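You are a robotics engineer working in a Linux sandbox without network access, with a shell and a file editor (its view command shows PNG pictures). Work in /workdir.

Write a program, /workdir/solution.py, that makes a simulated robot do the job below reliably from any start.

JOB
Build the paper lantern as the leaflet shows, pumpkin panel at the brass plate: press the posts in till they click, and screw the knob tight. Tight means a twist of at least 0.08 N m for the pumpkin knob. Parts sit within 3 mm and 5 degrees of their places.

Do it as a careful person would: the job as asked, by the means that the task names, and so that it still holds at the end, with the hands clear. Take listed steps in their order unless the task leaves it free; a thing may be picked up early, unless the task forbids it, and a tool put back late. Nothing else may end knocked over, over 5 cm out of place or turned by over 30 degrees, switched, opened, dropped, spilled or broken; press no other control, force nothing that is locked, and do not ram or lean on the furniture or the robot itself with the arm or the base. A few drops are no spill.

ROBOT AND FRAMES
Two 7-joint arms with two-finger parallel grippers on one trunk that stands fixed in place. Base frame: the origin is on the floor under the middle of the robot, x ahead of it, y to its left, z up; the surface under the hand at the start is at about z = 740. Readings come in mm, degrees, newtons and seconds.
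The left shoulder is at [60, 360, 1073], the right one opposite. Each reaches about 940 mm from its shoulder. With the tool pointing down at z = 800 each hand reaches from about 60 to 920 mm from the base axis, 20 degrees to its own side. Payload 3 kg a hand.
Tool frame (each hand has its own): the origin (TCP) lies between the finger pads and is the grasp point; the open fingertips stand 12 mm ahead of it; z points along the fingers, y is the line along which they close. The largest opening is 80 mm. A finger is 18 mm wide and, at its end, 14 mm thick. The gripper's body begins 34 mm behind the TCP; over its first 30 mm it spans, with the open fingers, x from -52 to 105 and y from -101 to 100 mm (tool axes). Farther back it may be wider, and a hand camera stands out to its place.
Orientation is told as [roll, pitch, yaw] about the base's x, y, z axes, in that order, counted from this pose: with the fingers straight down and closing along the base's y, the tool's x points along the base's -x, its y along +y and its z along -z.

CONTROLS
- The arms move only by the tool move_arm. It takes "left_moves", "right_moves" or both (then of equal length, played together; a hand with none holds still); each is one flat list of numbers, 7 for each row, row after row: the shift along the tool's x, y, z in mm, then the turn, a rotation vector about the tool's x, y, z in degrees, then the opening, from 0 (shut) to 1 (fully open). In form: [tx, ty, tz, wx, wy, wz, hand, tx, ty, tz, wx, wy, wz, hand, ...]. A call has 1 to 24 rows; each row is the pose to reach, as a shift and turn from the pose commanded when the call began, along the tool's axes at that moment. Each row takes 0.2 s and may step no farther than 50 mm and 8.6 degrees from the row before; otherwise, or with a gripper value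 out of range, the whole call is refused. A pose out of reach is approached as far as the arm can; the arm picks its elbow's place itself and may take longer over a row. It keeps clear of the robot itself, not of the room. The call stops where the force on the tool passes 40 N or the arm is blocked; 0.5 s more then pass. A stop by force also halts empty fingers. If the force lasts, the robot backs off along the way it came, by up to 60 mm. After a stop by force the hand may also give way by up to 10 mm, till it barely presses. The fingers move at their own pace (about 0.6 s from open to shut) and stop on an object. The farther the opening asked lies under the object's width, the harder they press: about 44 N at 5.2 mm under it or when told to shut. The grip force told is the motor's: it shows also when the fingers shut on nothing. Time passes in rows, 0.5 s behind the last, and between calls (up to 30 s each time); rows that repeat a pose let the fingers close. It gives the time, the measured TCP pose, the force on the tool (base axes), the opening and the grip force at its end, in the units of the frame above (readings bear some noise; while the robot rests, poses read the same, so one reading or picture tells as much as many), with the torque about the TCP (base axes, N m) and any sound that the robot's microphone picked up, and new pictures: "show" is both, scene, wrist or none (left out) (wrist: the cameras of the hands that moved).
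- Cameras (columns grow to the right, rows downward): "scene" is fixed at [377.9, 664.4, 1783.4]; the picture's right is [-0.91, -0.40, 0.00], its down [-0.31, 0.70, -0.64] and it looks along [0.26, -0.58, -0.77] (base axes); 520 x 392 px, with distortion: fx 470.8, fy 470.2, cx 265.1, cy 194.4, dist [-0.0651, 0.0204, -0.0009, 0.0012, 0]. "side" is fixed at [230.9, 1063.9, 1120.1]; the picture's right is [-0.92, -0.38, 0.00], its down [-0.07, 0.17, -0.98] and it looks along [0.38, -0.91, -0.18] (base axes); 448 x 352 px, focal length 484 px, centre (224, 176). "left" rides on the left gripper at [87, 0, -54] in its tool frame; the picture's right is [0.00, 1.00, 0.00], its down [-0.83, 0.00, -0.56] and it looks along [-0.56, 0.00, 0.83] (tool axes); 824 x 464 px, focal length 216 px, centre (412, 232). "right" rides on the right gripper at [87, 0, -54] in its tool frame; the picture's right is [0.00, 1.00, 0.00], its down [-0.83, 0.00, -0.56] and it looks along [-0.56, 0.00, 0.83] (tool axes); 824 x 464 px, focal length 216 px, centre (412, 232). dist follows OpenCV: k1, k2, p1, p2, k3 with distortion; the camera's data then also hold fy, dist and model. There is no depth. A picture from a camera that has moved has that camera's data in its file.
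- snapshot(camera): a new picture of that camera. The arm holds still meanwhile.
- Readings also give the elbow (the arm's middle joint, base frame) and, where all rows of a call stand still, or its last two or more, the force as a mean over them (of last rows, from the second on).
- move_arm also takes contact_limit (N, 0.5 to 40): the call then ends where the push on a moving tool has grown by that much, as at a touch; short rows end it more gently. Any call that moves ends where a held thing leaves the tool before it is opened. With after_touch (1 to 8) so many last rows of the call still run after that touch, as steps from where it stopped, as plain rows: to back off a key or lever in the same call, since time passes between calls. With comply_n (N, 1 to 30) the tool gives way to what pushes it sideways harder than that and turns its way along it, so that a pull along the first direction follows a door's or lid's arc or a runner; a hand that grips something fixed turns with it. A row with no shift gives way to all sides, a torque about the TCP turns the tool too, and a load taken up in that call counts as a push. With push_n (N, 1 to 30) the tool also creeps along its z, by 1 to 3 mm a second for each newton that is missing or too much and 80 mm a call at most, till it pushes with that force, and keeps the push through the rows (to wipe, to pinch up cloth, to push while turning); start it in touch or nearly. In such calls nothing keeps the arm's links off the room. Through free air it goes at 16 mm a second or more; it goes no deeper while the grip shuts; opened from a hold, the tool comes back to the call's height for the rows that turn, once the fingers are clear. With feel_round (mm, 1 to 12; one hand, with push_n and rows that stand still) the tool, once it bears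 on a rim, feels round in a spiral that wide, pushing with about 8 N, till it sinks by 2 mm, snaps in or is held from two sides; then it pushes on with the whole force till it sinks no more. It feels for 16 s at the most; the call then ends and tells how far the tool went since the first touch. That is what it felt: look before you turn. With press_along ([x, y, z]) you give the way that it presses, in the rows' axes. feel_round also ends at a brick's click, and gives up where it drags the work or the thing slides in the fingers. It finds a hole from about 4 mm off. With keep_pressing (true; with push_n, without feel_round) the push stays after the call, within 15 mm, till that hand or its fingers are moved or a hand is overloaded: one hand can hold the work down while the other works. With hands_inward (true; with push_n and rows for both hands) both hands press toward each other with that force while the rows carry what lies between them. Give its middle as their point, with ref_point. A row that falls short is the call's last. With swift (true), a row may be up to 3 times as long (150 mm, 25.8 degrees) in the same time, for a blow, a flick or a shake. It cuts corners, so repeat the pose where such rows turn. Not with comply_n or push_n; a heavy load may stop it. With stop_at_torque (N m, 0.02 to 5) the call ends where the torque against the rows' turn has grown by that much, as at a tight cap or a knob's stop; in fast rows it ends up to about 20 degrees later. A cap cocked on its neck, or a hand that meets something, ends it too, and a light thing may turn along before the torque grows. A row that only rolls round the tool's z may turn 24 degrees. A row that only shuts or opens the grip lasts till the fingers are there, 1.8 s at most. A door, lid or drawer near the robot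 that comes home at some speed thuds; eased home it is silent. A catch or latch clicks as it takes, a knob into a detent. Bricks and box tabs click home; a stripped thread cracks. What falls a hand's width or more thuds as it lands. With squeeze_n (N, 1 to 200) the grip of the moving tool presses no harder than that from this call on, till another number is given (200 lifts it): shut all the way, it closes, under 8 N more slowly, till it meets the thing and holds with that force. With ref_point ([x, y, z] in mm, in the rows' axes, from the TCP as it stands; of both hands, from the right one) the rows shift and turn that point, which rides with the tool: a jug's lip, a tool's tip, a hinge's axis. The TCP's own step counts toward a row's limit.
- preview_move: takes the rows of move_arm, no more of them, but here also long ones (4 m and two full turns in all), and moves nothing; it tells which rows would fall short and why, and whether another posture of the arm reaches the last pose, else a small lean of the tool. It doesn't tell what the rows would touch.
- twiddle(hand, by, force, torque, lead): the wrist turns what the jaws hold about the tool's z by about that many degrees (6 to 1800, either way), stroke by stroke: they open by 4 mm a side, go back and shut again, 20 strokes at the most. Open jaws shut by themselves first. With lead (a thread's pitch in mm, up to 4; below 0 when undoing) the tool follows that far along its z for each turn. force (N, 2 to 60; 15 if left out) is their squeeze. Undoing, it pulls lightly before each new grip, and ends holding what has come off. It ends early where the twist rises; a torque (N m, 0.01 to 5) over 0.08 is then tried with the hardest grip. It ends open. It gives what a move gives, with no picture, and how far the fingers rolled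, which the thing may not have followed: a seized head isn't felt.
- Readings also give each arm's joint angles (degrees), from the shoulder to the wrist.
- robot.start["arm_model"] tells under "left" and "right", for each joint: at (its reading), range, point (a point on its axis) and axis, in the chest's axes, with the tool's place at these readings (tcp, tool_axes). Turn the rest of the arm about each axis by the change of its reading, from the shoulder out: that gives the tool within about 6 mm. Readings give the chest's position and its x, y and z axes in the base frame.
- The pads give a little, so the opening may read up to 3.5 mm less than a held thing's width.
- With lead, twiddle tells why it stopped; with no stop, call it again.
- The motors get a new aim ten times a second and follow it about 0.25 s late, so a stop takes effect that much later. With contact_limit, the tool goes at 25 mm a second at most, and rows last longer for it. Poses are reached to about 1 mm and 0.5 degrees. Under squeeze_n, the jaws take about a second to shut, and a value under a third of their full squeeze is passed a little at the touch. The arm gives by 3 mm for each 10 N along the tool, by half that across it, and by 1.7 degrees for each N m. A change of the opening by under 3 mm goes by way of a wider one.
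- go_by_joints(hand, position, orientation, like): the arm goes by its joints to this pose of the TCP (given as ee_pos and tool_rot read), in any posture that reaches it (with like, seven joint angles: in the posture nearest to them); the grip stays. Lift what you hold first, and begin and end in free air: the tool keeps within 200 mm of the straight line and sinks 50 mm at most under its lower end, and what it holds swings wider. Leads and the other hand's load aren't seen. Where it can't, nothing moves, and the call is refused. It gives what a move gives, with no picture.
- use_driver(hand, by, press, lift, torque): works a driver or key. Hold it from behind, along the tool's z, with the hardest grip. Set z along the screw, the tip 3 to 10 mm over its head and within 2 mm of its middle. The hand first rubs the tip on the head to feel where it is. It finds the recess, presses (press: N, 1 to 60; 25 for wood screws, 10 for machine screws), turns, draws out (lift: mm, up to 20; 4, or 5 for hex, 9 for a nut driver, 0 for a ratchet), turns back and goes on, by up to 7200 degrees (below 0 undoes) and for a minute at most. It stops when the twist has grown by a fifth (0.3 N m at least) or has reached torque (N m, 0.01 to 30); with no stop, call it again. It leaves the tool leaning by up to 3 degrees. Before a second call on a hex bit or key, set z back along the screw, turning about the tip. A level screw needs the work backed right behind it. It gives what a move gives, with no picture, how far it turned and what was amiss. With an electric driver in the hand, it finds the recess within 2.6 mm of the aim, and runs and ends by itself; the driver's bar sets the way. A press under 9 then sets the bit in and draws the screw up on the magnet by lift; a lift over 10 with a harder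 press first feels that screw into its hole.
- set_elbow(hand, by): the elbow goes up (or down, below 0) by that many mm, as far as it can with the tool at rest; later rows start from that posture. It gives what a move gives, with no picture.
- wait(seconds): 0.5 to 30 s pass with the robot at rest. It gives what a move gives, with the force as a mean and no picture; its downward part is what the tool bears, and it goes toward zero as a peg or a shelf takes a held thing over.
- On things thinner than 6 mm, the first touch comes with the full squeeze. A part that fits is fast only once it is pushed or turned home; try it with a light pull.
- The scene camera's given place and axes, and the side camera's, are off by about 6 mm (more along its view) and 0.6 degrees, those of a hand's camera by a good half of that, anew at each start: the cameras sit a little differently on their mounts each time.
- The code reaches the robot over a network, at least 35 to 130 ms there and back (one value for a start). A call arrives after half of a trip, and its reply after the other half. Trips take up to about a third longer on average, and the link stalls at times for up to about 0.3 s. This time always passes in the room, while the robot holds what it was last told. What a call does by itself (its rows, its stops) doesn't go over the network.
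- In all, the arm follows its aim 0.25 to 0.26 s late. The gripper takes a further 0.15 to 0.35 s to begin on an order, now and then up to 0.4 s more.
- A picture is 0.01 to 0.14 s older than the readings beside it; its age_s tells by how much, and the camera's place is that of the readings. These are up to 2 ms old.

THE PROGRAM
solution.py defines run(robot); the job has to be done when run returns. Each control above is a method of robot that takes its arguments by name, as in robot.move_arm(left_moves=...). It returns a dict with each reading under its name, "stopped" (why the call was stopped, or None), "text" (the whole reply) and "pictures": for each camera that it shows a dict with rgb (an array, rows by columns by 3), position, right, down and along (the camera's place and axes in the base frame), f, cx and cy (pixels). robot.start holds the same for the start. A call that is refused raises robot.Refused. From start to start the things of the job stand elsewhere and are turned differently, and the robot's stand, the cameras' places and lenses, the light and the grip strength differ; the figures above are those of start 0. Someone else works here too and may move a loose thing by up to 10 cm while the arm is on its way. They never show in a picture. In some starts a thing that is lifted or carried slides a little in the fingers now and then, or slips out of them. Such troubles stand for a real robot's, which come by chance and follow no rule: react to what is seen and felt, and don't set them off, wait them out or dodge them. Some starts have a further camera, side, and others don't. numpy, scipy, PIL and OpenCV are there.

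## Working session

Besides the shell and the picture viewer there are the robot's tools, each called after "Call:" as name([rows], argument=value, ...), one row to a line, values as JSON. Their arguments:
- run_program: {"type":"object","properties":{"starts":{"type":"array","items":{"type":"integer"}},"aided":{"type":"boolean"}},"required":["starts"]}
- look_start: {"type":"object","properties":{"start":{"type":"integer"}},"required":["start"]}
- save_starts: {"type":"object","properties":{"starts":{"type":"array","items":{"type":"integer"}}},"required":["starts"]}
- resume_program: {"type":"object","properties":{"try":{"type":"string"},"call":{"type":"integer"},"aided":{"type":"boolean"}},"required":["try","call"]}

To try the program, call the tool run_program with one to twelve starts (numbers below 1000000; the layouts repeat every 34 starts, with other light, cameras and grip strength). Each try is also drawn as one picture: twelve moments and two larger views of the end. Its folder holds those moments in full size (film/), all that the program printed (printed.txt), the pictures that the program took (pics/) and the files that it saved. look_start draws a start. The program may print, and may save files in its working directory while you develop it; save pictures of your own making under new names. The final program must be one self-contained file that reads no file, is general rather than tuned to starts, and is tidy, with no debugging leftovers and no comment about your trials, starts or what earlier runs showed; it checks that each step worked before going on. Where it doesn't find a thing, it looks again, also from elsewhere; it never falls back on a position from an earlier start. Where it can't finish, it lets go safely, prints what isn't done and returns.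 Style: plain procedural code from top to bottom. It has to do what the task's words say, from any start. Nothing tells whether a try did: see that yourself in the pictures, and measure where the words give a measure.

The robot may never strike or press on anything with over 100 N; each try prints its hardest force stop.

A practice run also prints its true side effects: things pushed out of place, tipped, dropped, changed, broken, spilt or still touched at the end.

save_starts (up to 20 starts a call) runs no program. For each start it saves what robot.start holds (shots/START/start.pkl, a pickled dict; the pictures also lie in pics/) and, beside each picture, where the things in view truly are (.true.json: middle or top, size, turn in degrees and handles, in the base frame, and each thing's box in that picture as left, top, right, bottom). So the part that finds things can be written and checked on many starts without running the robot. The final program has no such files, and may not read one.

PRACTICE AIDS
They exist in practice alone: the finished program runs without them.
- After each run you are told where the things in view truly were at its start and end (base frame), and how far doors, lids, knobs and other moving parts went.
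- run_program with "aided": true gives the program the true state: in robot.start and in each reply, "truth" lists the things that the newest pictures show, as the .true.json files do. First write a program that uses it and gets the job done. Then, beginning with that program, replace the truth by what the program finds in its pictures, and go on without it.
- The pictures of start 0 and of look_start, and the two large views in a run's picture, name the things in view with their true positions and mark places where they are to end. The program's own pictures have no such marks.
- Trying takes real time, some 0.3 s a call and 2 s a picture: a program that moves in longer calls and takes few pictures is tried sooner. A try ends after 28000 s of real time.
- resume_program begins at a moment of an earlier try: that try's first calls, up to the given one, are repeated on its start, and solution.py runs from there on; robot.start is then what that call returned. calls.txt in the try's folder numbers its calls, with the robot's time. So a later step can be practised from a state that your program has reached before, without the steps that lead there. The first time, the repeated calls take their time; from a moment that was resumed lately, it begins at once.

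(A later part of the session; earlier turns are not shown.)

```bash
cd /workdir; cat src/a_geometry.py src/b_kit.py src/c_vision.py
```

```text
"""Builds the paper lantern: posts, tea light, four panels, roof and knob.

Every part is modelled as a few convex pieces. The same pieces serve to find the part in
the hand cameras' pictures, to measure its pose by its edges, and to keep the hands clear.
Lengths are in mm, angles in degrees, and poses are 4 x 4 matrices in the base frame.
"""
import itertools

import cv2
import numpy as np
from scipy.ndimage import gaussian_filter1d, map_coordinates
from scipy.spatial import ConvexHull
from scipy.spatial.transform import Rotation


# ---------------------------------------------------------------- poses

def pose(position=(0, 0, 0), turn=(0, 0, 0)):
    """The pose with this position and this rotation vector."""
    matrix = np.eye(4)
    matrix[:3, :3] = Rotation.from_rotvec(turn, degrees=True).as_matrix()
    matrix[:3, 3] = position
    return matrix


def upright(x, y, z, yaw=0.0):
    return pose((x, y, z), (0, 0, yaw))


def shifted(matrix, x=0.0, y=0.0, z=0.0):
    return pose((x, y, z)) @ matrix


def turn_of(matrix):
    return Rotation.from_matrix(matrix[:3, :3]).as_rotvec(degrees=True)


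def yaw_of(matrix):
    return np.degrees(np.arctan2(-matrix[0, 1], matrix[1, 1]))


def lean_of(matrix):
    return np.degrees(np.arccos(min(1.0, abs(matrix[2, 2]))))


def apart(a, b):
    """The level distance between two poses."""
    return np.linalg.norm(a[:2, 3] - b[:2, 3])


def carried(matrix, points):
    return np.asarray(points, float) @ matrix[:3, :3].T + matrix[:3, 3]


inverse = np.linalg.inv


# ---------------------------------------------------------------- shapes

def piece(points, colour=None, inset=3.0, solid=True):
    """A convex piece. Its colour shows at least inset mm deep inside its outline."""
    points = np.array(points, float)
    planes = np.unique(ConvexHull(points).equations.round(5), axis=0) if solid else None
    return {"points": points, "planes": planes, "colour": colour, "inset": inset}


def corners(xs, ys, zs):
    return list(itertools.product(xs, ys, zs))


def lathed(profile, x=0.0, y=0.0, count=24):
    """Points on a round body, from its (radius, height) pairs."""
    angles = np.linspace(0, 2 * np.pi, count, endpoint=False)
    return [(x + r * np.cos(a), y + r * np.sin(a), z) for r, z in profile for a in angles]


def placed(shape, matrix):
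    back = inverse(matrix)
    return [dict(p, points=carried(matrix, p["points"]),
                 planes=None if p["planes"] is None else p["planes"] @ back) for p in shape]


# ---------------------------------------------------------------- the kit and the hand

TABLE_Z = 740.0
MAT_Z = 746.0
MAT_HALF = np.array([150.0, 400.0])
FOOT_TOP = 16.0
SOCKETS = [(47.0, -47.0), (47.0, 47.0), (-47.0, -47.0), (-47.0, 47.0)]
POST_SEAT = 6.0
POST_IN_RACK = 2.0
ROOF_SEAT = 126.0
KNOB_SEAT = 42.0
KNOB_PITCH = 1.0
LOOSE = ("tea light", "knob", "roof")

# Each shape has its origin in the middle of its underside. The foot's brass plate faces its -x,
# and a panel's front faces its -x.
FOOT = ([piece(lathed([(24.4, 21.9)]), "brass", 1.5, solid=False),
         piece(corners((-62, 62), (-62, 62), (0, 16)), "dark", 4.0),
         piece(corners((-62.7, -52.7), (-22.1, 22.1), (16,)), "brass", 0, solid=False)]
        + [piece(corners((x - 6.3, x + 6.3), (y - 6.3, y + 6.3), (16,)), "hole", 0, solid=False)
           for x, y in SOCKETS])
POST = [piece(corners((-8.9, 8.9), (-8.9, 8.9), (10.3, 118.4)) + corners((-7.7, 7.7), (-7.7, 7.7), (119.9,)), "dark"),
        piece(lathed([(2.7, 120.1), (2.7, 124.9), (1.6, 127.4)], count=12), "brass", 2.0)]
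PANEL_POINTS = corners((-1.5, 1.5), (-41.2, 41.2), (3, 108.1)) + corners((-1.5, 1.5), (-37.3, 37.3), (0,))
HOLDER = [piece(corners((-8.5, 8.5), (-30, 30), (0, 20)))]
RACK = [piece(corners((-15, 15), (-31, 31), (-2, 9.3)))]
TEA_LIGHT = [piece(lathed([(19.1, 1.1), (19.1, 17.5)]), "white", 4.0),
             piece(lathed([(2, 17.5), (4, 26), (0.5, 37)], count=8))]
ROOF = [piece(corners((-40, 40), (-40, 40), (5.5,)), "purple", 4.0, solid=False),
        piece(corners((-61.7, 61.7), (-61.7, 61.7), (0, 5)), "dark", 4.0),
        piece(corners((-38, 38), (-38, 38), (5,)) + corners((-16.5, 16.5), (-16.5, 16.5), (21,))),
        piece(corners((-16.5, 16.5), (-16.5, 16.5), (21, 42))),
        piece(lathed([(2.9, 42), (2.9, 49), (2, 51.2)], count=12), "brass", 0)]
KNOB = [piece(lathed([(14.8 * np.cos(a), 10.8 + 14.3 * np.sin(a)) for a in np.radians(range(-42, 37, 13))], count=16),
              "orange", 4.0),
        piece(lathed([(2.5, 19), (2, 28)], count=6))]
LEAFLET = [piece(corners((0,), (-210, 210), (0,)) + corners((172,), (-210, 210), (265,))
                 + corners((193,), (-200, 200), (0,)), "white", 8.0)]
# How a small thing may lean on the mat's edge.
LEANS = [pose((0, 0, 9)) @ pose(turn=(20 * np.cos(a), 20 * np.sin(a), 0)) @ pose((0, 0, -9))
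         for a in np.radians(range(0, 360, 45))]

HAND_BODY = [piece(corners((-13, 13), (-101, 101), (-34,)) + corners((-31, 31), (-103, 103), (-95, -105))),
             piece(corners((-53, -28), (-15, 15), (-43, -79))),
             piece(corners((72, 108), (-15, 15), (-47, -81))),
             piece(corners((75,), (-5, 5), (-64, -74)) + corners((28,), (-5, 5), (-85, -95))),
             piece(lathed([(45, -105), (45, -200)], count=12))]


def gripper_shape(opening):
    shape = list(HAND_BODY)
    for side in (-1, 1):
        near = opening / 2
        shape.append(piece(corners((-9, 9), (side * near, side * (near + 15)), (12.4, -10))))
        shape.append(piece(corners((-9, 9), (side * (near + 7), side * (near + 15)), (-8,))
                           + corners((-11, 11), (side * (near + 14), side * (near + 30)), (-26, -34))))
    return shape


def part(shape, **facts):
    """What is known of a part.

    To find it: the level it rests at, the yaws and leans to try, the stand it sits in, the spread
    of its pose, and the least match with a picture that counts. To grip it: the hands, the height
    of the grip, the width there, the yaws, tilts and slides of the hand that hold it well, and the
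    swings it may make in the hand. To fit it: its seat in the lantern, the depth it goes in, the
    push that takes it there, and the leeway above the seat within which it is home.
    """
    return {"shape": shape, "level": MAT_Z, "yaws": (0,), "leans": [], "stand": [], "spread": (5, 5, 0, 0, 0, 5),
            "least_match": 0.7, "hands": ("right", "left"), "squeeze": 60, "grip_yaws": range(0, 360, 15),
            "tilts": (0,), "slides": ((0, 0),), "asides": (0,), "swings": (0,), "push": 4, "leeway": 2.5,
            "has_front": False, **facts}


def post(x, y):
    return part(POST, level=MAT_Z + POST_IN_RACK, stand=RACK, spread=(4, 4, 0, 0.3, 0.3, 3), hands=("left", "right"),
                height=98, width=17.6, opening=40, grip_yaws=(0, 180), tilts=(0, 8, 16, -8, -16, 24),
                seat=upright(x, y, POST_SEAT), depth=10, push=12, leeway=1.0)


def panel(colour, side, hands):
    return part([piece(PANEL_POINTS, colour)], stand=HOLDER, spread=(4, 4, 0, 0, 0.5, 3), hands=hands,
                height=94, width=2.4, opening=25, grip_yaws=(90, -90), tilts=(0, 8, -8, 16, -16, 22, -22, 28, -28, 40, -40),
                slides=((0, 0), (10, 0), (-10, 0), (20, 0), (-20, 0), (20, 6), (-20, 6)), seat=upright(0, 0, 0, side) @ upright(-47, 0, FOOT_TOP), depth=109,
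                swings=range(-12, 13, 2), has_front=True)


def kit():
    """The parts in the order of the leaflet's steps."""
    return {"foot": part(FOOT, yaws=range(-45, 45, 15), height=29.4, width=46.1, opening=64, squeeze=30,
                         tilts=(0, 6, -6, 12, -12), least_match=0.55, has_front=True),
            **{f"post {number}": post(x, y) for number, (x, y) in enumerate(SOCKETS, 1)},
            "tea light": part(TEA_LIGHT, level=MAT_Z - 2, spread=(5, 5, 4, 3, 3, 0), height=19.5, width=36.3,
                              opening=58, squeeze=30, asides=(0, 8, -8, 14, -14), seat=upright(0, 0, FOOT_TOP),
                              depth=6, leans=LEANS),
            "acorn panel": panel("red", -90, ("right", "left")),
            "leaf panel": panel("green", 180, ("left", "right")),
            "bat panel": panel("purple", 90, ("right", "left")),
            "pumpkin panel": panel("orange", 0, ("left", "right")),
            "roof": part(ROOF, yaws=range(-40, 50, 10), spread=(5, 5, 1, 0.5, 0.5, 5), height=36, width=33.8,
                         opening=55, grip_yaws=(0, 90, 180, 270), tilts=(0, 10, -10), asides=(0, 8, -8, 14, -14),
                         swings=range(-12, 13, 2), seat=upright(0, 0, ROOF_SEAT), depth=8, push=6),
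            "knob": part(KNOB, spread=(5, 5, 2, 0, 0, 0), height=15.5, width=27.7, opening=50, squeeze=30,
                         asides=(0, 8, -8, 14, -14), seat=upright(0, 0, ROOF_SEAT + KNOB_SEAT), depth=9,
                         leeway=7.3)}


# ---------------------------------------------------------------- seeing

# Where a hand camera sits by design: its right, down and viewing axes and its place, in the tool frame.
CAMERA_PITCH = np.radians(34.25)
CAMERA_MOUNT = np.array([[0, -np.cos(CAMERA_PITCH), -np.sin(CAMERA_PITCH), 87],
                         [1, 0, 0, 0],
                         [0, -np.sin(CAMERA_PITCH), np.cos(CAMERA_PITCH), -54],
                         [0, 0, 0, 1]])
MAT_RGB = np.array([125.0, 180.0, 152.0])
# For each colour: weights on red, green and blue that grow toward the inside of such a piece.
CONTRAST = {"dark": (-0.33, -0.34, -0.33), "hole": (-0.66, -0.68, -0.66), "brass": (0.7, 0.3, -1.0),
            "purple": (0.2, -1.0, 0.8), "white": (0.3, 0.0, 0.7), "orange": (1.0, -0.4, -0.6),
            "red": (0.6, -0.8, -0.2), "green": (0.0, 0.8, -1.0)}
# The colours that have no edges inside a piece, other than by shading.
PLAIN_COLOURS = ("purple", "orange", "red", "green")

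mounts = {"left": CAMERA_MOUNT.copy(), "right": CAMERA_MOUNT.copy()}
gains = {}


def white_balance(rgb):
    """The gain on each channel that gives the cutting mat its known colour."""
    r, g, b = rgb.reshape(-1, 3).astype(float).T
    greenish = (g > 1.15 * r) & (b > 0.65 * g) & (b < 1.15 * g) & (g > 50) & (g < 250)
    if greenish.sum() < 3000:
        return None
    return MAT_RGB / np.median(np.c_[r, g, b][greenish], axis=0)


def colour_masks(rgb):
    hue, sat, val = cv2.split(cv2.cvtColor(cv2.GaussianBlur(rgb, (0, 0), 0.7), cv2.COLOR_RGB2HSV))
    return {"dark": (val < 115) & (sat < 0.3 + 8 / (val + 1)),
            "brass": (hue > 30) & (hue < 70) & (sat > 0.5),
            "purple": (hue > 250) & (hue < 305) & (sat > 0.33),
            "white": (sat < 0.17) & (val > 135),
            "orange": (hue > 10) & (hue < 34) & (sat > 0.56),
            "red": ((hue > 340) | (hue < 10)) & (sat > 0.5),
            "green": (hue > 70) & (hue < 112) & (sat > 0.42),
            "mat": (hue > 120) & (hue < 185) & (sat > 0.14)}


def make_view(hand, picture, tool, opening):
    gain = white_balance(picture["rgb"])
    if gain is not None:
        gains[hand] = gain
    rgb = (picture["rgb"] * gains.get(hand, np.ones(3))).astype(np.float32)
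    return {"hand": hand, "tool": tool, "rgb": rgb, "masks": colour_masks(rgb), "f": picture["f"],
            "centre": np.array([picture["cx"], picture["cy"]]) - 0.5,
            "fingers": placed(gripper_shape(opening), tool)}


def camera_of(view):
    return view["tool"] @ mounts[view["hand"]]


def project(view, points, camera=None):
    local = carried(inverse(camera_of(view) if camera is None else camera), points)
    return local[..., :2] / np.maximum(local[..., 2:], 1e-3) * view["f"] + view["centre"]


def in_picture(view, pixels, border=4):
    height, width = view["rgb"].shape[:2]
    return np.all((pixels > border) & (pixels < np.array([width, height]) - 1 - border), axis=-1)


def blocked(eye, points, pieces, margin):
    """Which of the points lie behind one of the pieces, each grown by the margin."""
    result = np.zeros(len(points), bool)
    for p in pieces:
        if p["planes"] is None:
            continue
        normals, offsets = p["planes"][:, :3], p["planes"][:, 3] - margin
        start = normals @ eye + offsets
        facing = start > 0
        if facing.any():
            end = points @ normals.T + offsets
            near = np.flatnonzero((end[:, facing] < 0).all(axis=1))
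            if len(near):
                crossing = start / (start - end[near] + 1e-12)
                leave = np.where((end[near] > 0) & ~facing, crossing, 1.0).min(axis=1)
                result[near] |= crossing[:, facing].max(axis=1) < leave
    return result


def outlines(view, shape, others, spacing=4.0):
    """The visible outline of each coloured piece: (piece, points, outward normals in the
    picture, outward steps of 1 mm in space, number of points on the whole outline)."""
    camera = camera_of(view)
    eye = camera[:3, 3]
    found = []
    for p in shape:
        if p["colour"] is None or ((p["points"] - eye) @ camera[:3, 2]).min() < 10:
            continue
        pixels = project(view, p["points"])
        order = cv2.convexHull(pixels.astype(np.float32), returnPoints=False)[:, 0]
        ring, flat = p["points"][order], pixels[order]
        sides = np.roll(flat, -1, axis=0) - flat
        lengths = np.linalg.norm(sides, axis=1) + 1e-9
        ends = np.cumsum(lengths)
        along = np.linspace(0, ends[-1], int(np.clip(ends[-1] / spacing, 12, 240)), endpoint=False) + 0.5
        if len(ring) < 10:
            short = (lengths > 2.5) & (lengths < 3 * spacing)
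            along = np.concatenate([along] + [ends[short] - share * lengths[short] for share in (0.35, 0.5, 0.65)])
        side = np.minimum(np.searchsorted(ends, along), len(ends) - 1)
        part = (1 - (ends[side] - along) / lengths[side])[:, None]
        points = ring[side] * (1 - part) + np.roll(ring, -1, axis=0)[side] * part
        normals = np.c_[sides[side, 1], -sides[side, 0]] / lengths[side, None]
        outward = normals @ camera[:3, :2].T
        keep = in_picture(view, project(view, points)) & ~blocked(eye, points, view["fingers"], 1.5)
        keep &= ~blocked(eye, points, shape, -0.3) & ~blocked(eye, points, others, 0.5)
        alike = [q for q in shape + others if q["colour"] == p["colour"] and q is not p]
        keep &= ~blocked(eye, eye + 3 * (points + 1.5 * outward - eye), alike, 0.0)
        if keep.any():
            found.append((p, points[keep], normals[keep], outward[keep], len(points)))
    return found


def colour_at(view, colour, points):
    pixels = project(view, points)
    inside = in_picture(view, pixels, 0)
    columns, rows = np.moveaxis(np.where(inside[..., None], pixels, 0).round().astype(int), -1, 0)
    return view["masks"][colour][rows, columns] & inside


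def match(view, shape, others, shifts=np.zeros((1, 3))):
    """For each shift of the shape, how much of its outline parts its colour from another.
    A shape that is mostly hidden scores low."""
    total, weight, whole = np.zeros(len(shifts)), 0.0, 0.0
    for p, points, _, outward, count in outlines(view, shape, others, spacing=7.0):
        if p["inset"] > 0:
            inner = colour_at(view, p["colour"], points - p["inset"] * outward + shifts[:, None])
            outer = colour_at(view, p["colour"], points + 4.5 * outward + shifts[:, None])
            total += np.sqrt(len(points)) * (inner & ~outer).mean(axis=1)
            weight += np.sqrt(len(points))
            whole += np.sqrt(count)
    return total / max(weight, 0.7 * whole, 3.0)


def search(view, shape, others, centre, span, yaws=(0,), tile=60.0, step=3.0):
    """Likely poses of the shape within span of the centre pose, as (score, pose), the best first."""
    offsets = np.arange(-tile / 2, tile / 2, step)
    shifts = np.array([(x, y, 0.0) for x in offsets for y in offsets])

    def best_near(start):
        scores = match(view, placed(shape, start), others, shifts)
        return scores.max(), shifted(start, *np.median(shifts[scores >= scores.max() - 0.02], axis=0))

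    def distinct(candidates):
        kept = []
        for score, where in sorted(candidates, key=lambda item: -item[0]):
            if all(apart(where, other) > 35 for _, other in kept):
                kept.append((score, where))
        return kept[:6]

    counts = np.ceil(np.asarray(span) / tile - 0.5).astype(int)
    tiles = [shifted(centre, i * tile, j * tile) for i, j in itertools.product(*(range(-n, n + 1) for n in counts))]
    found = distinct(best_near(middle) for middle in tiles if colour_at(
        view, shape[0]["colour"], carried(middle, shape[0]["points"])[:, None] + shifts[::3]).any())
    return distinct(best_near(where @ upright(0, 0, 0, yaw)) for _, where in found for yaw in yaws)


def edges_near(view, colour, pixels, normals, reach):
    """The nearest edge of this colour along each normal: (offsets in pixels, contrasts)."""
    key = "contrast " + colour
    if key not in view:
        view[key] = view["rgb"] @ np.array(CONTRAST[colour], np.float32)
    steps = np.arange(-reach - 2, reach + 2.01, 0.25)
    tangents = np.c_[-normals[:, 1], normals[:, 0]]
    profile = 0
    for aside in (-1.0, 0.0, 1.0):
        line = pixels[:, None] + normals[:, None] * steps[:, None] + aside * tangents[:, None]
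        profile = profile + map_coordinates(view[key], [line[..., 1], line[..., 0]], order=1, mode="nearest") / 3
    slope = -8 * gaussian_filter1d(profile, 2.4, axis=1, order=1, mode="nearest")
    peaks = (slope[:, 1:-1] >= slope[:, :-2]) & (slope[:, 1:-1] > slope[:, 2:]) & (abs(steps[1:-1]) <= reach)
    merit = np.where(peaks, slope[:, 1:-1] * np.exp(-0.5 * (steps[1:-1] / reach) ** 2), 0)
    best, rows = merit.argmax(axis=1) + 1, np.arange(len(pixels))
    before, top, after = slope[rows, best - 1], slope[rows, best], slope[rows, best + 1]
    fraction = np.clip(0.5 * (before - after) / np.minimum(before - 2 * top + after, -1e-6), -1, 1)
    offsets = steps[best] + 0.25 * fraction
    found = merit.max(axis=1) > 0
    if colour in PLAIN_COLOURS:
        beyond = pixels + normals * (offsets[:, None] + 3)
        found &= ~map_coordinates(view["masks"][colour], beyond.T[::-1], order=0)
    return offsets, np.where(found, top, 0)


def balanced_mean(values, normals):
    """The mean over an outline, in which its upright and its level stretches count alike."""
    return np.mean(values @ normals ** 2 / (np.sum(normals ** 2, axis=0) + 1e-9))


def edge_share(view, shape, others):
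    """How well the outline of each piece lies on edges in the picture, from 0 to 1."""
    shares = [0.0]
    for p, points, normals, _, _ in outlines(view, shape, others):
        offsets, contrast = edges_near(view, p["colour"], project(view, points), normals, 3)
        shares.append(balanced_mean(np.clip((contrast - 8) / 25, 0, 1) * np.exp(-(offsets / 2) ** 2), normals))
    return np.sum(shares) / max(1, len(shares) - 1)


def refine(views, shape, others, start, spread, reaches=(5, 3, 2, 1.5), calibrate=False):
    """Fits the shape's edges to the views, from the start pose. The spread tells how far the pose
    may be off: shifts along and turns about its own axes. With calibrate, the camera's mount is
    fitted too. Returns the pose and the share of the outline that fits."""
    hand, before = views[0]["hand"], dict(mounts)
    spread = np.r_[spread, (4, 4, 4, 0.6, 0.6, 0.6) if calibrate else np.zeros(6)]
    free = np.flatnonzero(spread)
    change = np.zeros(12)

    def misses(values):
        where, askew = start @ pose(values[:3], values[3:6]), pose(values[6:9], values[9:])
        return np.concatenate([
            ((project(view, carried(where, points), view["tool"] @ before[view["hand"]] @ askew) - seen) * normals).sum(1)
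            for view, points, normals, seen, _ in marks])

    share = 0.0
    for reach in reaches:
        where = start @ pose(change[:3], change[3:6])
        marks, leeway = [], []
        for view in views:
            for p, points, normals, outward, _ in outlines(view, placed(shape, where), others):
                pixels = project(view, points)
                leeway += list(np.linalg.norm(project(view, points + 0.6 * outward) - pixels, axis=1).clip(min=1))
                offsets, contrast = edges_near(view, p["colour"], pixels, normals, reach)
                marks.append((view, carried(inverse(where), points), normals, pixels + normals * offsets[:, None],
                              np.clip((contrast - 8) / 25, 0, 1)))
        if not marks:
            return start, 0.0
        trust = np.concatenate([mark[4] for mark in marks])
        for _ in range(4):
            miss = misses(change)
            slopes = np.stack([(misses(change + 0.01 * np.eye(12)[i]) - miss) / 0.01 for i in free], axis=1)
            weights = trust / (1 + (miss / (0.3 * reach)) ** 2) ** 2
            prior = 1 / spread[free] ** 2
            change[free] -= np.linalg.solve(slopes.T @ (weights[:, None] * slopes) + np.diag(prior),
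                                            slopes.T @ (weights * miss) + prior * change[free])
        share = balanced_mean((abs(misses(change)) < leeway) & (trust > 0), np.vstack([mark[2] for mark in marks]))
        mounts[hand] = before[hand] @ pose(change[6:9], change[9:])
    return start @ pose(change[:3], change[3:6]), share
```

```bash
cd /workdir; cat src/d_motion.py src/e_finding.py
```

```text
# ---------------------------------------------------------------- moving

SHOULDERS = {"left": np.array([60.0, 360.0, 1073.0]), "right": np.array([60.0, -360.0, 1073.0])}
MIRROR = {"left": -1, "right": 1}
OTHER = {"left": "right", "right": "left"}
DOWN = np.diag([-1.0, 1.0, -1.0, 1.0])

link = {"robot": None, "reply": None, "sounds": ""}
aims, aim_weights, openings = {}, {}, {}


class Stuck(Exception):
    """The job can't go on."""


def pointing_down(x, y, z, yaw=0.0, tilt=0.0):
    """A tool pose. The tilt leans the hand toward its camera."""
    return upright(x, y, z, yaw) @ pose(turn=(0, -tilt, 0)) @ DOWN


def reading(hand, name):
    return np.array(link["reply"][f"{hand}_{name}"], float)


def tool_pose(hand):
    turn = Rotation.from_euler("xyz", reading(hand, "tool_rot"), degrees=True).as_rotvec(degrees=True)
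    return pose(reading(hand, "ee_pos"), turn) @ DOWN


def take_aim(hand):
    """Takes the measured pose for the commanded one."""
    aims[hand], aim_weights[hand] = tool_pose(hand), 1


def command(control, **arguments):
    reply = link["reply"] = getattr(link["robot"], control)(**arguments)
    link["sounds"] += " ".join(line for line in reply["text"].splitlines() if line.startswith("heard"))
    return reply


def stance(hand, tool):
    """The tool's position, its lean about x and y, and its yaw counted within the wrist's range."""
    axis = np.cross((0, 0, -1), tool[:3, 2])
    lean = axis / (np.linalg.norm(axis) + 1e-12) * lean_of(tool)
    middle = wrist_middle(hand, tool)
    yaw = (yaw_of(pose(turn=-lean) @ tool @ DOWN) - middle + 180) % 360 - 180 + middle
    return np.r_[tool[:3, 3], lean[:2], yaw]


def bearing(hand, where):
    x, y, _ = where[:3, 3] - SHOULDERS[hand]
    return np.degrees(np.arctan2(y, x))


def wrist_middle(hand, tool):
    """The yaw at which the wrist is in the middle of its range."""
    return bearing(hand, tool) + 45 * MIRROR[hand]


def spare_reach(hand, tool):
    wrist = tool[:3, 3] - 207 * tool[:3, 2] - SHOULDERS[hand]
    along = wrist @ tool[:3, 2]
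    return 716 - np.hypot(along, np.sqrt(wrist @ wrist - along ** 2) - 88)


def can_reach(hand, tool, stretch):
    return spare_reach(hand, tool) > -stretch and abs(stance(hand, tool)[5] - wrist_middle(hand, tool)) < 148


def drawn_in(hand, tool):
    """The pose, drawn toward the shoulder until it is within reach."""
    inward = SHOULDERS[hand][:2] - tool[:2, 3]
    for _ in range(3):
        tool = shifted(tool, *(inward / np.linalg.norm(inward) * max(0, -spare_reach(hand, tool))))
    return tool


def play(hand, poses, **options):
    """Sends the poses as rows, and keeps track of the commanded pose. True if all were reached."""
    for first in range(0, len(poses), 20):
        part = poses[first:first + 20]
        steps = [inverse(aims[hand]) @ p for p in part]
        rows = [float(v) for s in steps for v in (*s[:3, 3], *turn_of(s), openings[hand] / 80)]
        reply = command("move_arm", **{hand + "_moves": rows}, **options)
        if reply["stopped"] or "out of reach" in reply["text"]:
            take_aim(hand)
            return False
        aims[hand] = part[-1]
        if np.linalg.norm(reading(hand, "ft_force")) < 2.5:
            aim_weights[hand] = min(aim_weights[hand] + 1, 8)
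            miss = inverse(aims[hand]) @ tool_pose(hand)
            aims[hand] = aims[hand] @ pose(miss[:3, 3] / aim_weights[hand], turn_of(miss) / aim_weights[hand])
    return True


def move(hand, *way, step=45.0, turn=7.5, **options):
    """Goes through the poses in straight lines."""
    poses, start = [], stance(hand, aims[hand])
    for target in way:
        end = stance(hand, target)
        count = int(np.ceil(max(np.linalg.norm(end[:3] - start[:3]) / step, np.linalg.norm(end[3:] - start[3:]) / turn)))
        poses += [pose(v[:3], (v[3], v[4], 0)) @ upright(0, 0, 0, v[5]) @ DOWN
                  for v in np.linspace(start, end, count + 1)[1:]]
        start = end
    return play(hand, poses, **options)


def elbow_swing(hand):
    """How far the elbow stands off the upright plane through the shoulder and the wrist."""
    wrist = aims[hand] @ pose((0, 0, -207))
    return abs(carried(upright(0, 0, 0, -bearing(hand, wrist)), reading(hand, "elbow") - SHOULDERS[hand])[1])


def set_opening(hand, opening, **options):
    openings[hand] = opening
    play(hand, [aims[hand]] * 5, **options)
    return float(reading(hand, "width"))


def look(hand):
    picture = link["robot"].snapshot(camera=hand)["pictures"][hand]
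    return make_view(hand, picture, tool_pose(hand), float(reading(hand, "width")))


# ---------------------------------------------------------------- finding

# Poses (x, y, z, yaw), counted from the mat's middle, from which the right hand's camera overlooks
# its side of the table. The left hand's are their mirror images.
LOOKOUTS = [(50, -330, 265, 90), (-150, -330, 285, 0), (-170, -130, 285, 0)]
FURTHER_LOOKOUTS = [(50, -200, 265, 0), (-130, -330, 265, 90), (-90, -80, 265, 130), (-200, -200, 265, -45)]
FIRST_LOOKOUTS = [(560, -130, 1030, 0), (480, -200, 1100, 0), (640, -250, 1050, 45)]
RESTS = {"left": (430, 340, 1060), "right": (430, -340, 1060)}
REST_JOINTS = [0, -31, 0, 150, 0, 60, 0]
TABLE_SPAN = (210, 510)

things = {}


def body_of(name):
    return placed(things[name]["shape"], things[name]["pose"])


def scenery(*left_out):
    return [p for name, thing in things.items() if "pose" in thing and name not in left_out for p in body_of(name)]


def rest(hand):
    """Takes the hand out of the other's way, and its elbow back on top, away from the wall."""
    if apart(aims[hand], pose(RESTS[hand])) > 5 and travel(hand, pointing_down(*RESTS[hand])) and elbow_swing(hand) > 30:
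        command("go_by_joints", hand=hand, position=list(RESTS[hand]), orientation=[0, 0, 0], like=REST_JOINTS)
        take_aim(hand)
        note("reset", hand, elbow_swing(hand), aims[hand], link["reply"][hand + "_joint angles"])


def travel(hand, target):
    """Takes the hand, and what it holds, to the target, over the top of everything on the table."""
    if apart(target, pose(RESTS[hand])) > 5:
        rest(OTHER[hand])
    if apart(aims[hand], target) > 12 or np.linalg.norm(turn_of(inverse(aims[hand]) @ target)) > 6:
        held = [name for name, thing in things.items() if thing.get("hand") == hand]
        load = [p for name in held for p in placed(things[name]["shape"], things[name]["held"])]
        points = np.vstack([p["points"] for p in gripper_shape(80) + load])
        hang = max(-(points @ tool[2, :3]).min() for tool in (aims[hand], target)) + (35 if held else 15)
        level = max([MAT_Z + 130] + [p["points"][:, 2].max() for p in scenery("leaflet", *held)]) + hang
        if not move(hand, *[drawn_in(hand, shifted(t, z=max(0, level - t[2, 3]))) for t in (aims[hand], target)]):
            return False
        if elbow_swing(hand) > 75:
            command("set_elbow", hand=hand, by=150)
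            take_aim(hand)
            note("elbow", hand, elbow_swing(hand), reading(hand, "elbow"))
    return move(hand, target)


def look_from(hand, tool):
    travel(hand, drawn_in(hand, tool))
    return look(hand)


def overlook(hand, spots):
    side = MIRROR[hand]
    return [look_from(hand, things["mat"]["pose"] @ pointing_down(x, side * y, z, side * yaw)) for x, y, z, yaw in spots]


def fit_edges(name, views, start):
    """The pose near the start that suits the views best, and the share of the outline that fits."""
    thing = things[name]
    shape, others = thing["shape"] + thing["stand"], scenery(name)
    fits = [refine(views, shape, others, start, thing["spread"], (8, 5, 3, 2, 1.5))]
    if fits[0][1] < 0.85:
        fits += [refine(views, shape, others, start @ lean, thing["spread"], (8, 5, 3, 2, 1.5)) for lean in thing["leans"]]
    return max(fits, key=lambda item: item[1])


def best_pose(name, views, centre, span):
    """The pose of the thing on which the two clearest views agree, or None."""
    thing = things[name]
    shape, others = thing["shape"] + thing["stand"], scenery(name)
    starts, found = [], []
    for view in views:
        for score, start in search(view, shape, others, centre, span, thing["yaws"])[:2]:
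            if score > thing["least_match"] - 0.2 and all(apart(start, other) > 8 for other in starts):
                starts.append(start)
    for start in starts:
        where, share = fit_edges(name, views, start)
        scores = sorted(match(view, placed(shape, where), others)[0] for view in views)[-2:]
        note("candidate", name, where, share, scores)
        if share > 0.3 and scores[-1] > thing["least_match"] and scores[0] > thing["least_match"] - 0.15:
            found.append((sum(scores) + share, where))
    return max(found, key=lambda item: item[0])[1] if found else None


def find(name, views=()):
    """Searches the whole table for the thing, with more views from elsewhere until it shows."""
    thing = things[name]
    thing.pop("pose", None)
    views = list(views)
    for spots in ([] if views else LOOKOUTS, FURTHER_LOOKOUTS):
        views += overlook("right", spots) + overlook("left", spots)
        where = best_pose(name, views, upright(*things["mat"]["pose"][:2, 3], thing["level"]), TABLE_SPAN)
        if where is not None:
            thing["pose"] = where
            return
    raise Stuck(f"the {name} is not to be found")


def measure(name, view):
    """Measures the thing from close by, also if it has been moved. False if it is not near."""
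    thing = things[name]
    where, share = fit_edges(name, [view], thing["pose"])
    score = match(view, placed(thing["shape"], where), scenery(name))[0]
    note("measure", name, where, share, score)
    if share < 0.5 or (share < 0.7 and score < 0.5):
        where = best_pose(name, [view], upright(*thing["pose"][:2, 3], thing["level"], yaw_of(thing["pose"])), (130, 130))
    if where is not None:
        thing["pose"] = where
    return where is not None


def turn_plate_forward(views):
    """Of the foot's four sides, the one that isn't dark has the brass plate."""
    plate = corners((-60, -57, -55), (-15, -5, 5, 15), (FOOT_TOP,))
    things["foot"]["pose"] = min((things["foot"]["pose"] @ upright(0, 0, 0, yaw) for yaw in (0, 90, 180, 270)),
                                 key=lambda side: sum(colour_at(v, "dark", carried(side, plate)).sum() for v in views))


def calibrate(hand, wide_views):
    """Finds how the hand's camera sits on its mount, from views all round the foot."""
    for _ in range(3):
        foot = things["foot"]["pose"]
        views = [look_from(hand, upright(*foot[:2, 3], MAT_Z, bearing(hand, foot) + MIRROR[hand] * yaw)
                           @ pointing_down(-short, 0, z))
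                 for yaw, short, z in ((-70, 20, 165), (0, 10, 235), (0, 60, 165), (110, 20, 165))]
        mounts[hand] = CAMERA_MOUNT.copy()
        where, share = refine(views + wide_views, FOOT, [], foot, (10, 10, 0, 0, 0, 5), (12, 8, 5, 3, 2, 1.5, 1.5),
                              calibrate=True)
        shares = [refine([view], FOOT, [], where, (0.2, 0.2, 0, 0, 0, 0.1), (1.5,))[1] for view in views + wide_views]
        note("calibrate", hand, where, share, shares, inverse(CAMERA_MOUNT) @ mounts[hand])
        if min(shares[:4]) > 0.45:
            things["foot"]["pose"] = where
            turn_plate_forward(views)
            note("plate", things["foot"]["pose"])
            return
        wide_views = overlook(hand, LOOKOUTS)
        find("foot", wide_views)
    raise Stuck(f"the {hand} camera's views of the foot don't agree")


def find_mat(views):
    """The pose of the cutting mat, from the ground that shows its colour, or None."""
    xs, ys = np.arange(400, 1050, 3.0), np.arange(-700, 700, 3.0)
    ground = np.stack([*np.meshgrid(xs, ys, indexing="ij"), np.full((len(xs), len(ys)), MAT_Z)], axis=-1)
    green = np.any([colour_at(view, "mat", ground) for view in views], axis=0).astype(np.uint8)
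    green = cv2.morphologyEx(green, cv2.MORPH_OPEN, np.ones((7, 7)))
    if not green.any():
        return None
    _, patches = cv2.connectedComponents(cv2.dilate(green, np.ones((11, 11))))
    largest = (green > 0) & (patches == np.bincount(patches[green > 0]).argmax())
    middle, size, angle = cv2.minAreaRect(ground[largest][:, :2].astype(np.float32))
    note("mat", middle, size, angle)
    return upright(*middle, MAT_Z, (angle + 45) % 90 - 45) if np.allclose(sorted(size), 2 * MAT_HALF, atol=50) else None


def survey():
    """Calibrates both cameras and finds the mat, the leaflet and every part."""
    views = []
    for spot in FIRST_LOOKOUTS:
        views.append(look_from("right", pointing_down(*spot)))
        mat = find_mat(views)
        if mat is not None:
            break
    else:
        raise Stuck("the mat is not to be found")
    things.update(kit(), mat=part([], pose=mat), stands=part([], pose=np.eye(4)))
    views = overlook("right", LOOKOUTS)
    find("foot", views)
    calibrate("right", views)
    views += overlook("left", LOOKOUTS)
    calibrate("left", views[len(LOOKOUTS):])
    closer = find_mat(views)
    things["mat"]["pose"] = mat = mat if closer is None else closer
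    leaflets = [item for view in views for item in search(view, LEAFLET, [], mat @ upright(200, 0, -6), (90, 330))[:1]]
    if leaflets:
        things["leaflet"] = part(LEAFLET, pose=max(leaflets, key=lambda item: item[0])[1])
        note("leaflet", things["leaflet"]["pose"], [s for s, _ in leaflets])
    for name in sorted(list(kit())[1:], key=lambda name: -np.ptp(things[name]["shape"][0]["points"], axis=0).sum()):
        find(name, views)
        note("found", name, things[name]["pose"])
        things["stands"]["shape"] += placed(things[name]["stand"], things[name]["pose"])
        things[name]["stand"] = []
    posts = [name for name in things if name.startswith("post")]
    for name, where in zip(posts, sorted((things[name]["pose"] for name in posts), key=lambda p: p[1, 3])):
        things[name]["pose"] = where
```

```bash
cd /workdir; cat src/f_planning.py
```

```text
# ---------------------------------------------------------------- planning

def surface_points(shape, spacing=6.0):
    points = []
    for p in shape:
        for a, b, c in p["points"][ConvexHull(p["points"]).simplices]:
            count = int(max(np.linalg.norm([a - b, b - c, c - a], axis=1)) / spacing) + 1
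            points += [a + (i * (b - a) + j * (c - a)) / count for i in range(count + 1) for j in range(count + 1 - i)]
    points = np.array(points)
    return points[np.unique((points / (0.7 * spacing)).round(), axis=0, return_index=True)[1]]


BODY_POINTS = surface_points(HAND_BODY)
FINGER_POINTS = surface_points(gripper_shape(0)[-2:], 4.0)


def clearance(points, pieces, limit=20.0):
    """How far the points stay from the pieces, up to the limit."""
    low, high = points.min(axis=0) - limit, points.max(axis=0) + limit
    for p in pieces:
        if p["planes"] is not None and (p["points"].max(axis=0) > low).all() and (p["points"].min(axis=0) < high).all():
            limit = min(limit, (points @ p["planes"][:, :3].T + p["planes"][:, 3]).max(axis=1).min())
    return limit


def comes_down_clear(tool, opening, others, own, margin):
    """Whether the hand can come straight down to this pose round the own pieces, clear of all else."""
    finger = FINGER_POINTS + (0, opening / 2, 0)
    fingers, body = carried(tool, np.vstack([finger, finger * (1, -1, 1)])), carried(tool, BODY_POINTS)
    return body[:, 2].min() > MAT_Z + margin and all(
        clearance(fingers + (0, 0, up), others, margin) >= margin
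        and clearance(body + (0, 0, up), others + own, margin) >= margin for up in (0, 20, 45, 75, 105))


def grips(thing, tilts):
    """The ways to grip the thing, the plainest first: (hand, yaw, tool pose in the thing's frame, aside)."""
    def oddness(way):
        hand, yaw, tilt, slide, aside = way
        turned = abs((yaw_of(thing["pose"]) + yaw + 180) % 360 - 180)
        return 40 * thing["hands"].index(hand) + abs(tilt) + abs(slide[0]) / 2 + 3 * slide[1] + abs(aside) + turned / 40

    for hand, yaw, tilt, slide, aside in sorted(itertools.product(
            thing["hands"], thing["grip_yaws"], tilts, thing["slides"], thing["asides"]), key=oddness):
        yield hand, yaw, upright(0, 0, thing["height"], yaw) @ pointing_down(slide[0], 0, slide[1], 0, tilt), aside


def plan_grip(name, goal, tilts=None):
    """A grip with which a hand can both take the thing and put it at the goal, or None."""
    thing = things[name]
    others = scenery(name)

    def works(hand, where, grip, opening, rise):
        return (all(can_reach(hand, shifted(where @ grip, z=up), stretch) for up in (0, rise))
                and comes_down_clear(where @ grip, opening, others, placed(thing["shape"], where), margin))

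    for margin, stretch in ((9.0, 0.0), (4.0, 0.0), (2.0, 0.0), (2.0, 2.5)):
        for hand, yaw, grip, aside in grips(thing, tilts or thing["tilts"]):
            opening = min(80, thing["opening"] + 2 * abs(aside))
            if works(hand, thing["pose"], grip @ pose((0, aside, 0)), opening, 50):
                for turn in (0,) if thing["has_front"] else (-yaw, 90 - yaw, -90 - yaw, 180 - yaw):
                    if works(hand, goal @ upright(0, 0, 3, turn), grip, thing["opening"], thing.get("depth", 0) + 30):
                        note("plan", name, hand, yaw, stance(hand, thing["pose"] @ grip), aside, turn, margin)
                        return {"hand": hand, "grip": grip, "aside": aside, "opening": opening, "turn": turn}
    return None


def mat_spots(border, step):
    mat, half = things["mat"]["pose"], MAT_HALF - border
    return [mat @ upright(x, y, 0) for x in np.arange(-half[0], half[0], step) for y in np.arange(-half[1], half[1], step)]


def in_the_way(name, where, spot):
    """Whether the loose thing, standing there, would hinder the foot's move to the spot or the work there."""
    radius = np.linalg.norm(things[name]["shape"][0]["points"][:, :2], axis=1).max() + (30 if name == "roof" else 0)
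    track = np.linspace(things["foot"]["pose"][:2, 3], spot[:2, 3], 12)
    return abs(track - where[:2, 3]).max(axis=1).min() < 72 + radius or apart(where, spot) < 115 + 0.7 * radius


def choose_spot():
    """Where on the mat to build: near the foot, with room, and where both hands reach every side."""
    fixed = [thing["pose"] for name, thing in things.items() if "post" in name or "panel" in name]

    def drawback(spot):
        reach = min(spare_reach("left", spot @ pointing_down(47, 0, 240)), spare_reach("right", spot @ pointing_down(0, 47, 240)))
        return (apart(spot, things["foot"]["pose"]) + 30 * max(0, 4 - reach)
                + 100 * sum(in_the_way(name, things[name]["pose"], spot) for name in LOOSE))

    return min((spot for spot in mat_spots(70, 6.0) if min(apart(spot, other) for other in fixed) > 112), key=drawback)


def parking_spots(name, spot):
    """Free places on the mat for a loose thing, the roomiest first."""
    others = [p["points"][:, :2] for p in scenery(name, "leaflet")]
    border = 90 if name == "roof" else 30

    def merit(where):
        room = min(np.linalg.norm(np.clip(where[:2, 3], p.min(axis=0), p.max(axis=0)) - where[:2, 3]) for p in others)
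        return min(room, border + 60) + 0.3 * min(apart(where, spot), 180) - 0.05 * apart(where, things[name]["pose"])

    return sorted((where for where in mat_spots(border, 15.0) if not in_the_way(name, where, spot)
                   and spare_reach("right", where @ pointing_down(0, 0, 20)) > 10), key=merit, reverse=True)[:3]
```

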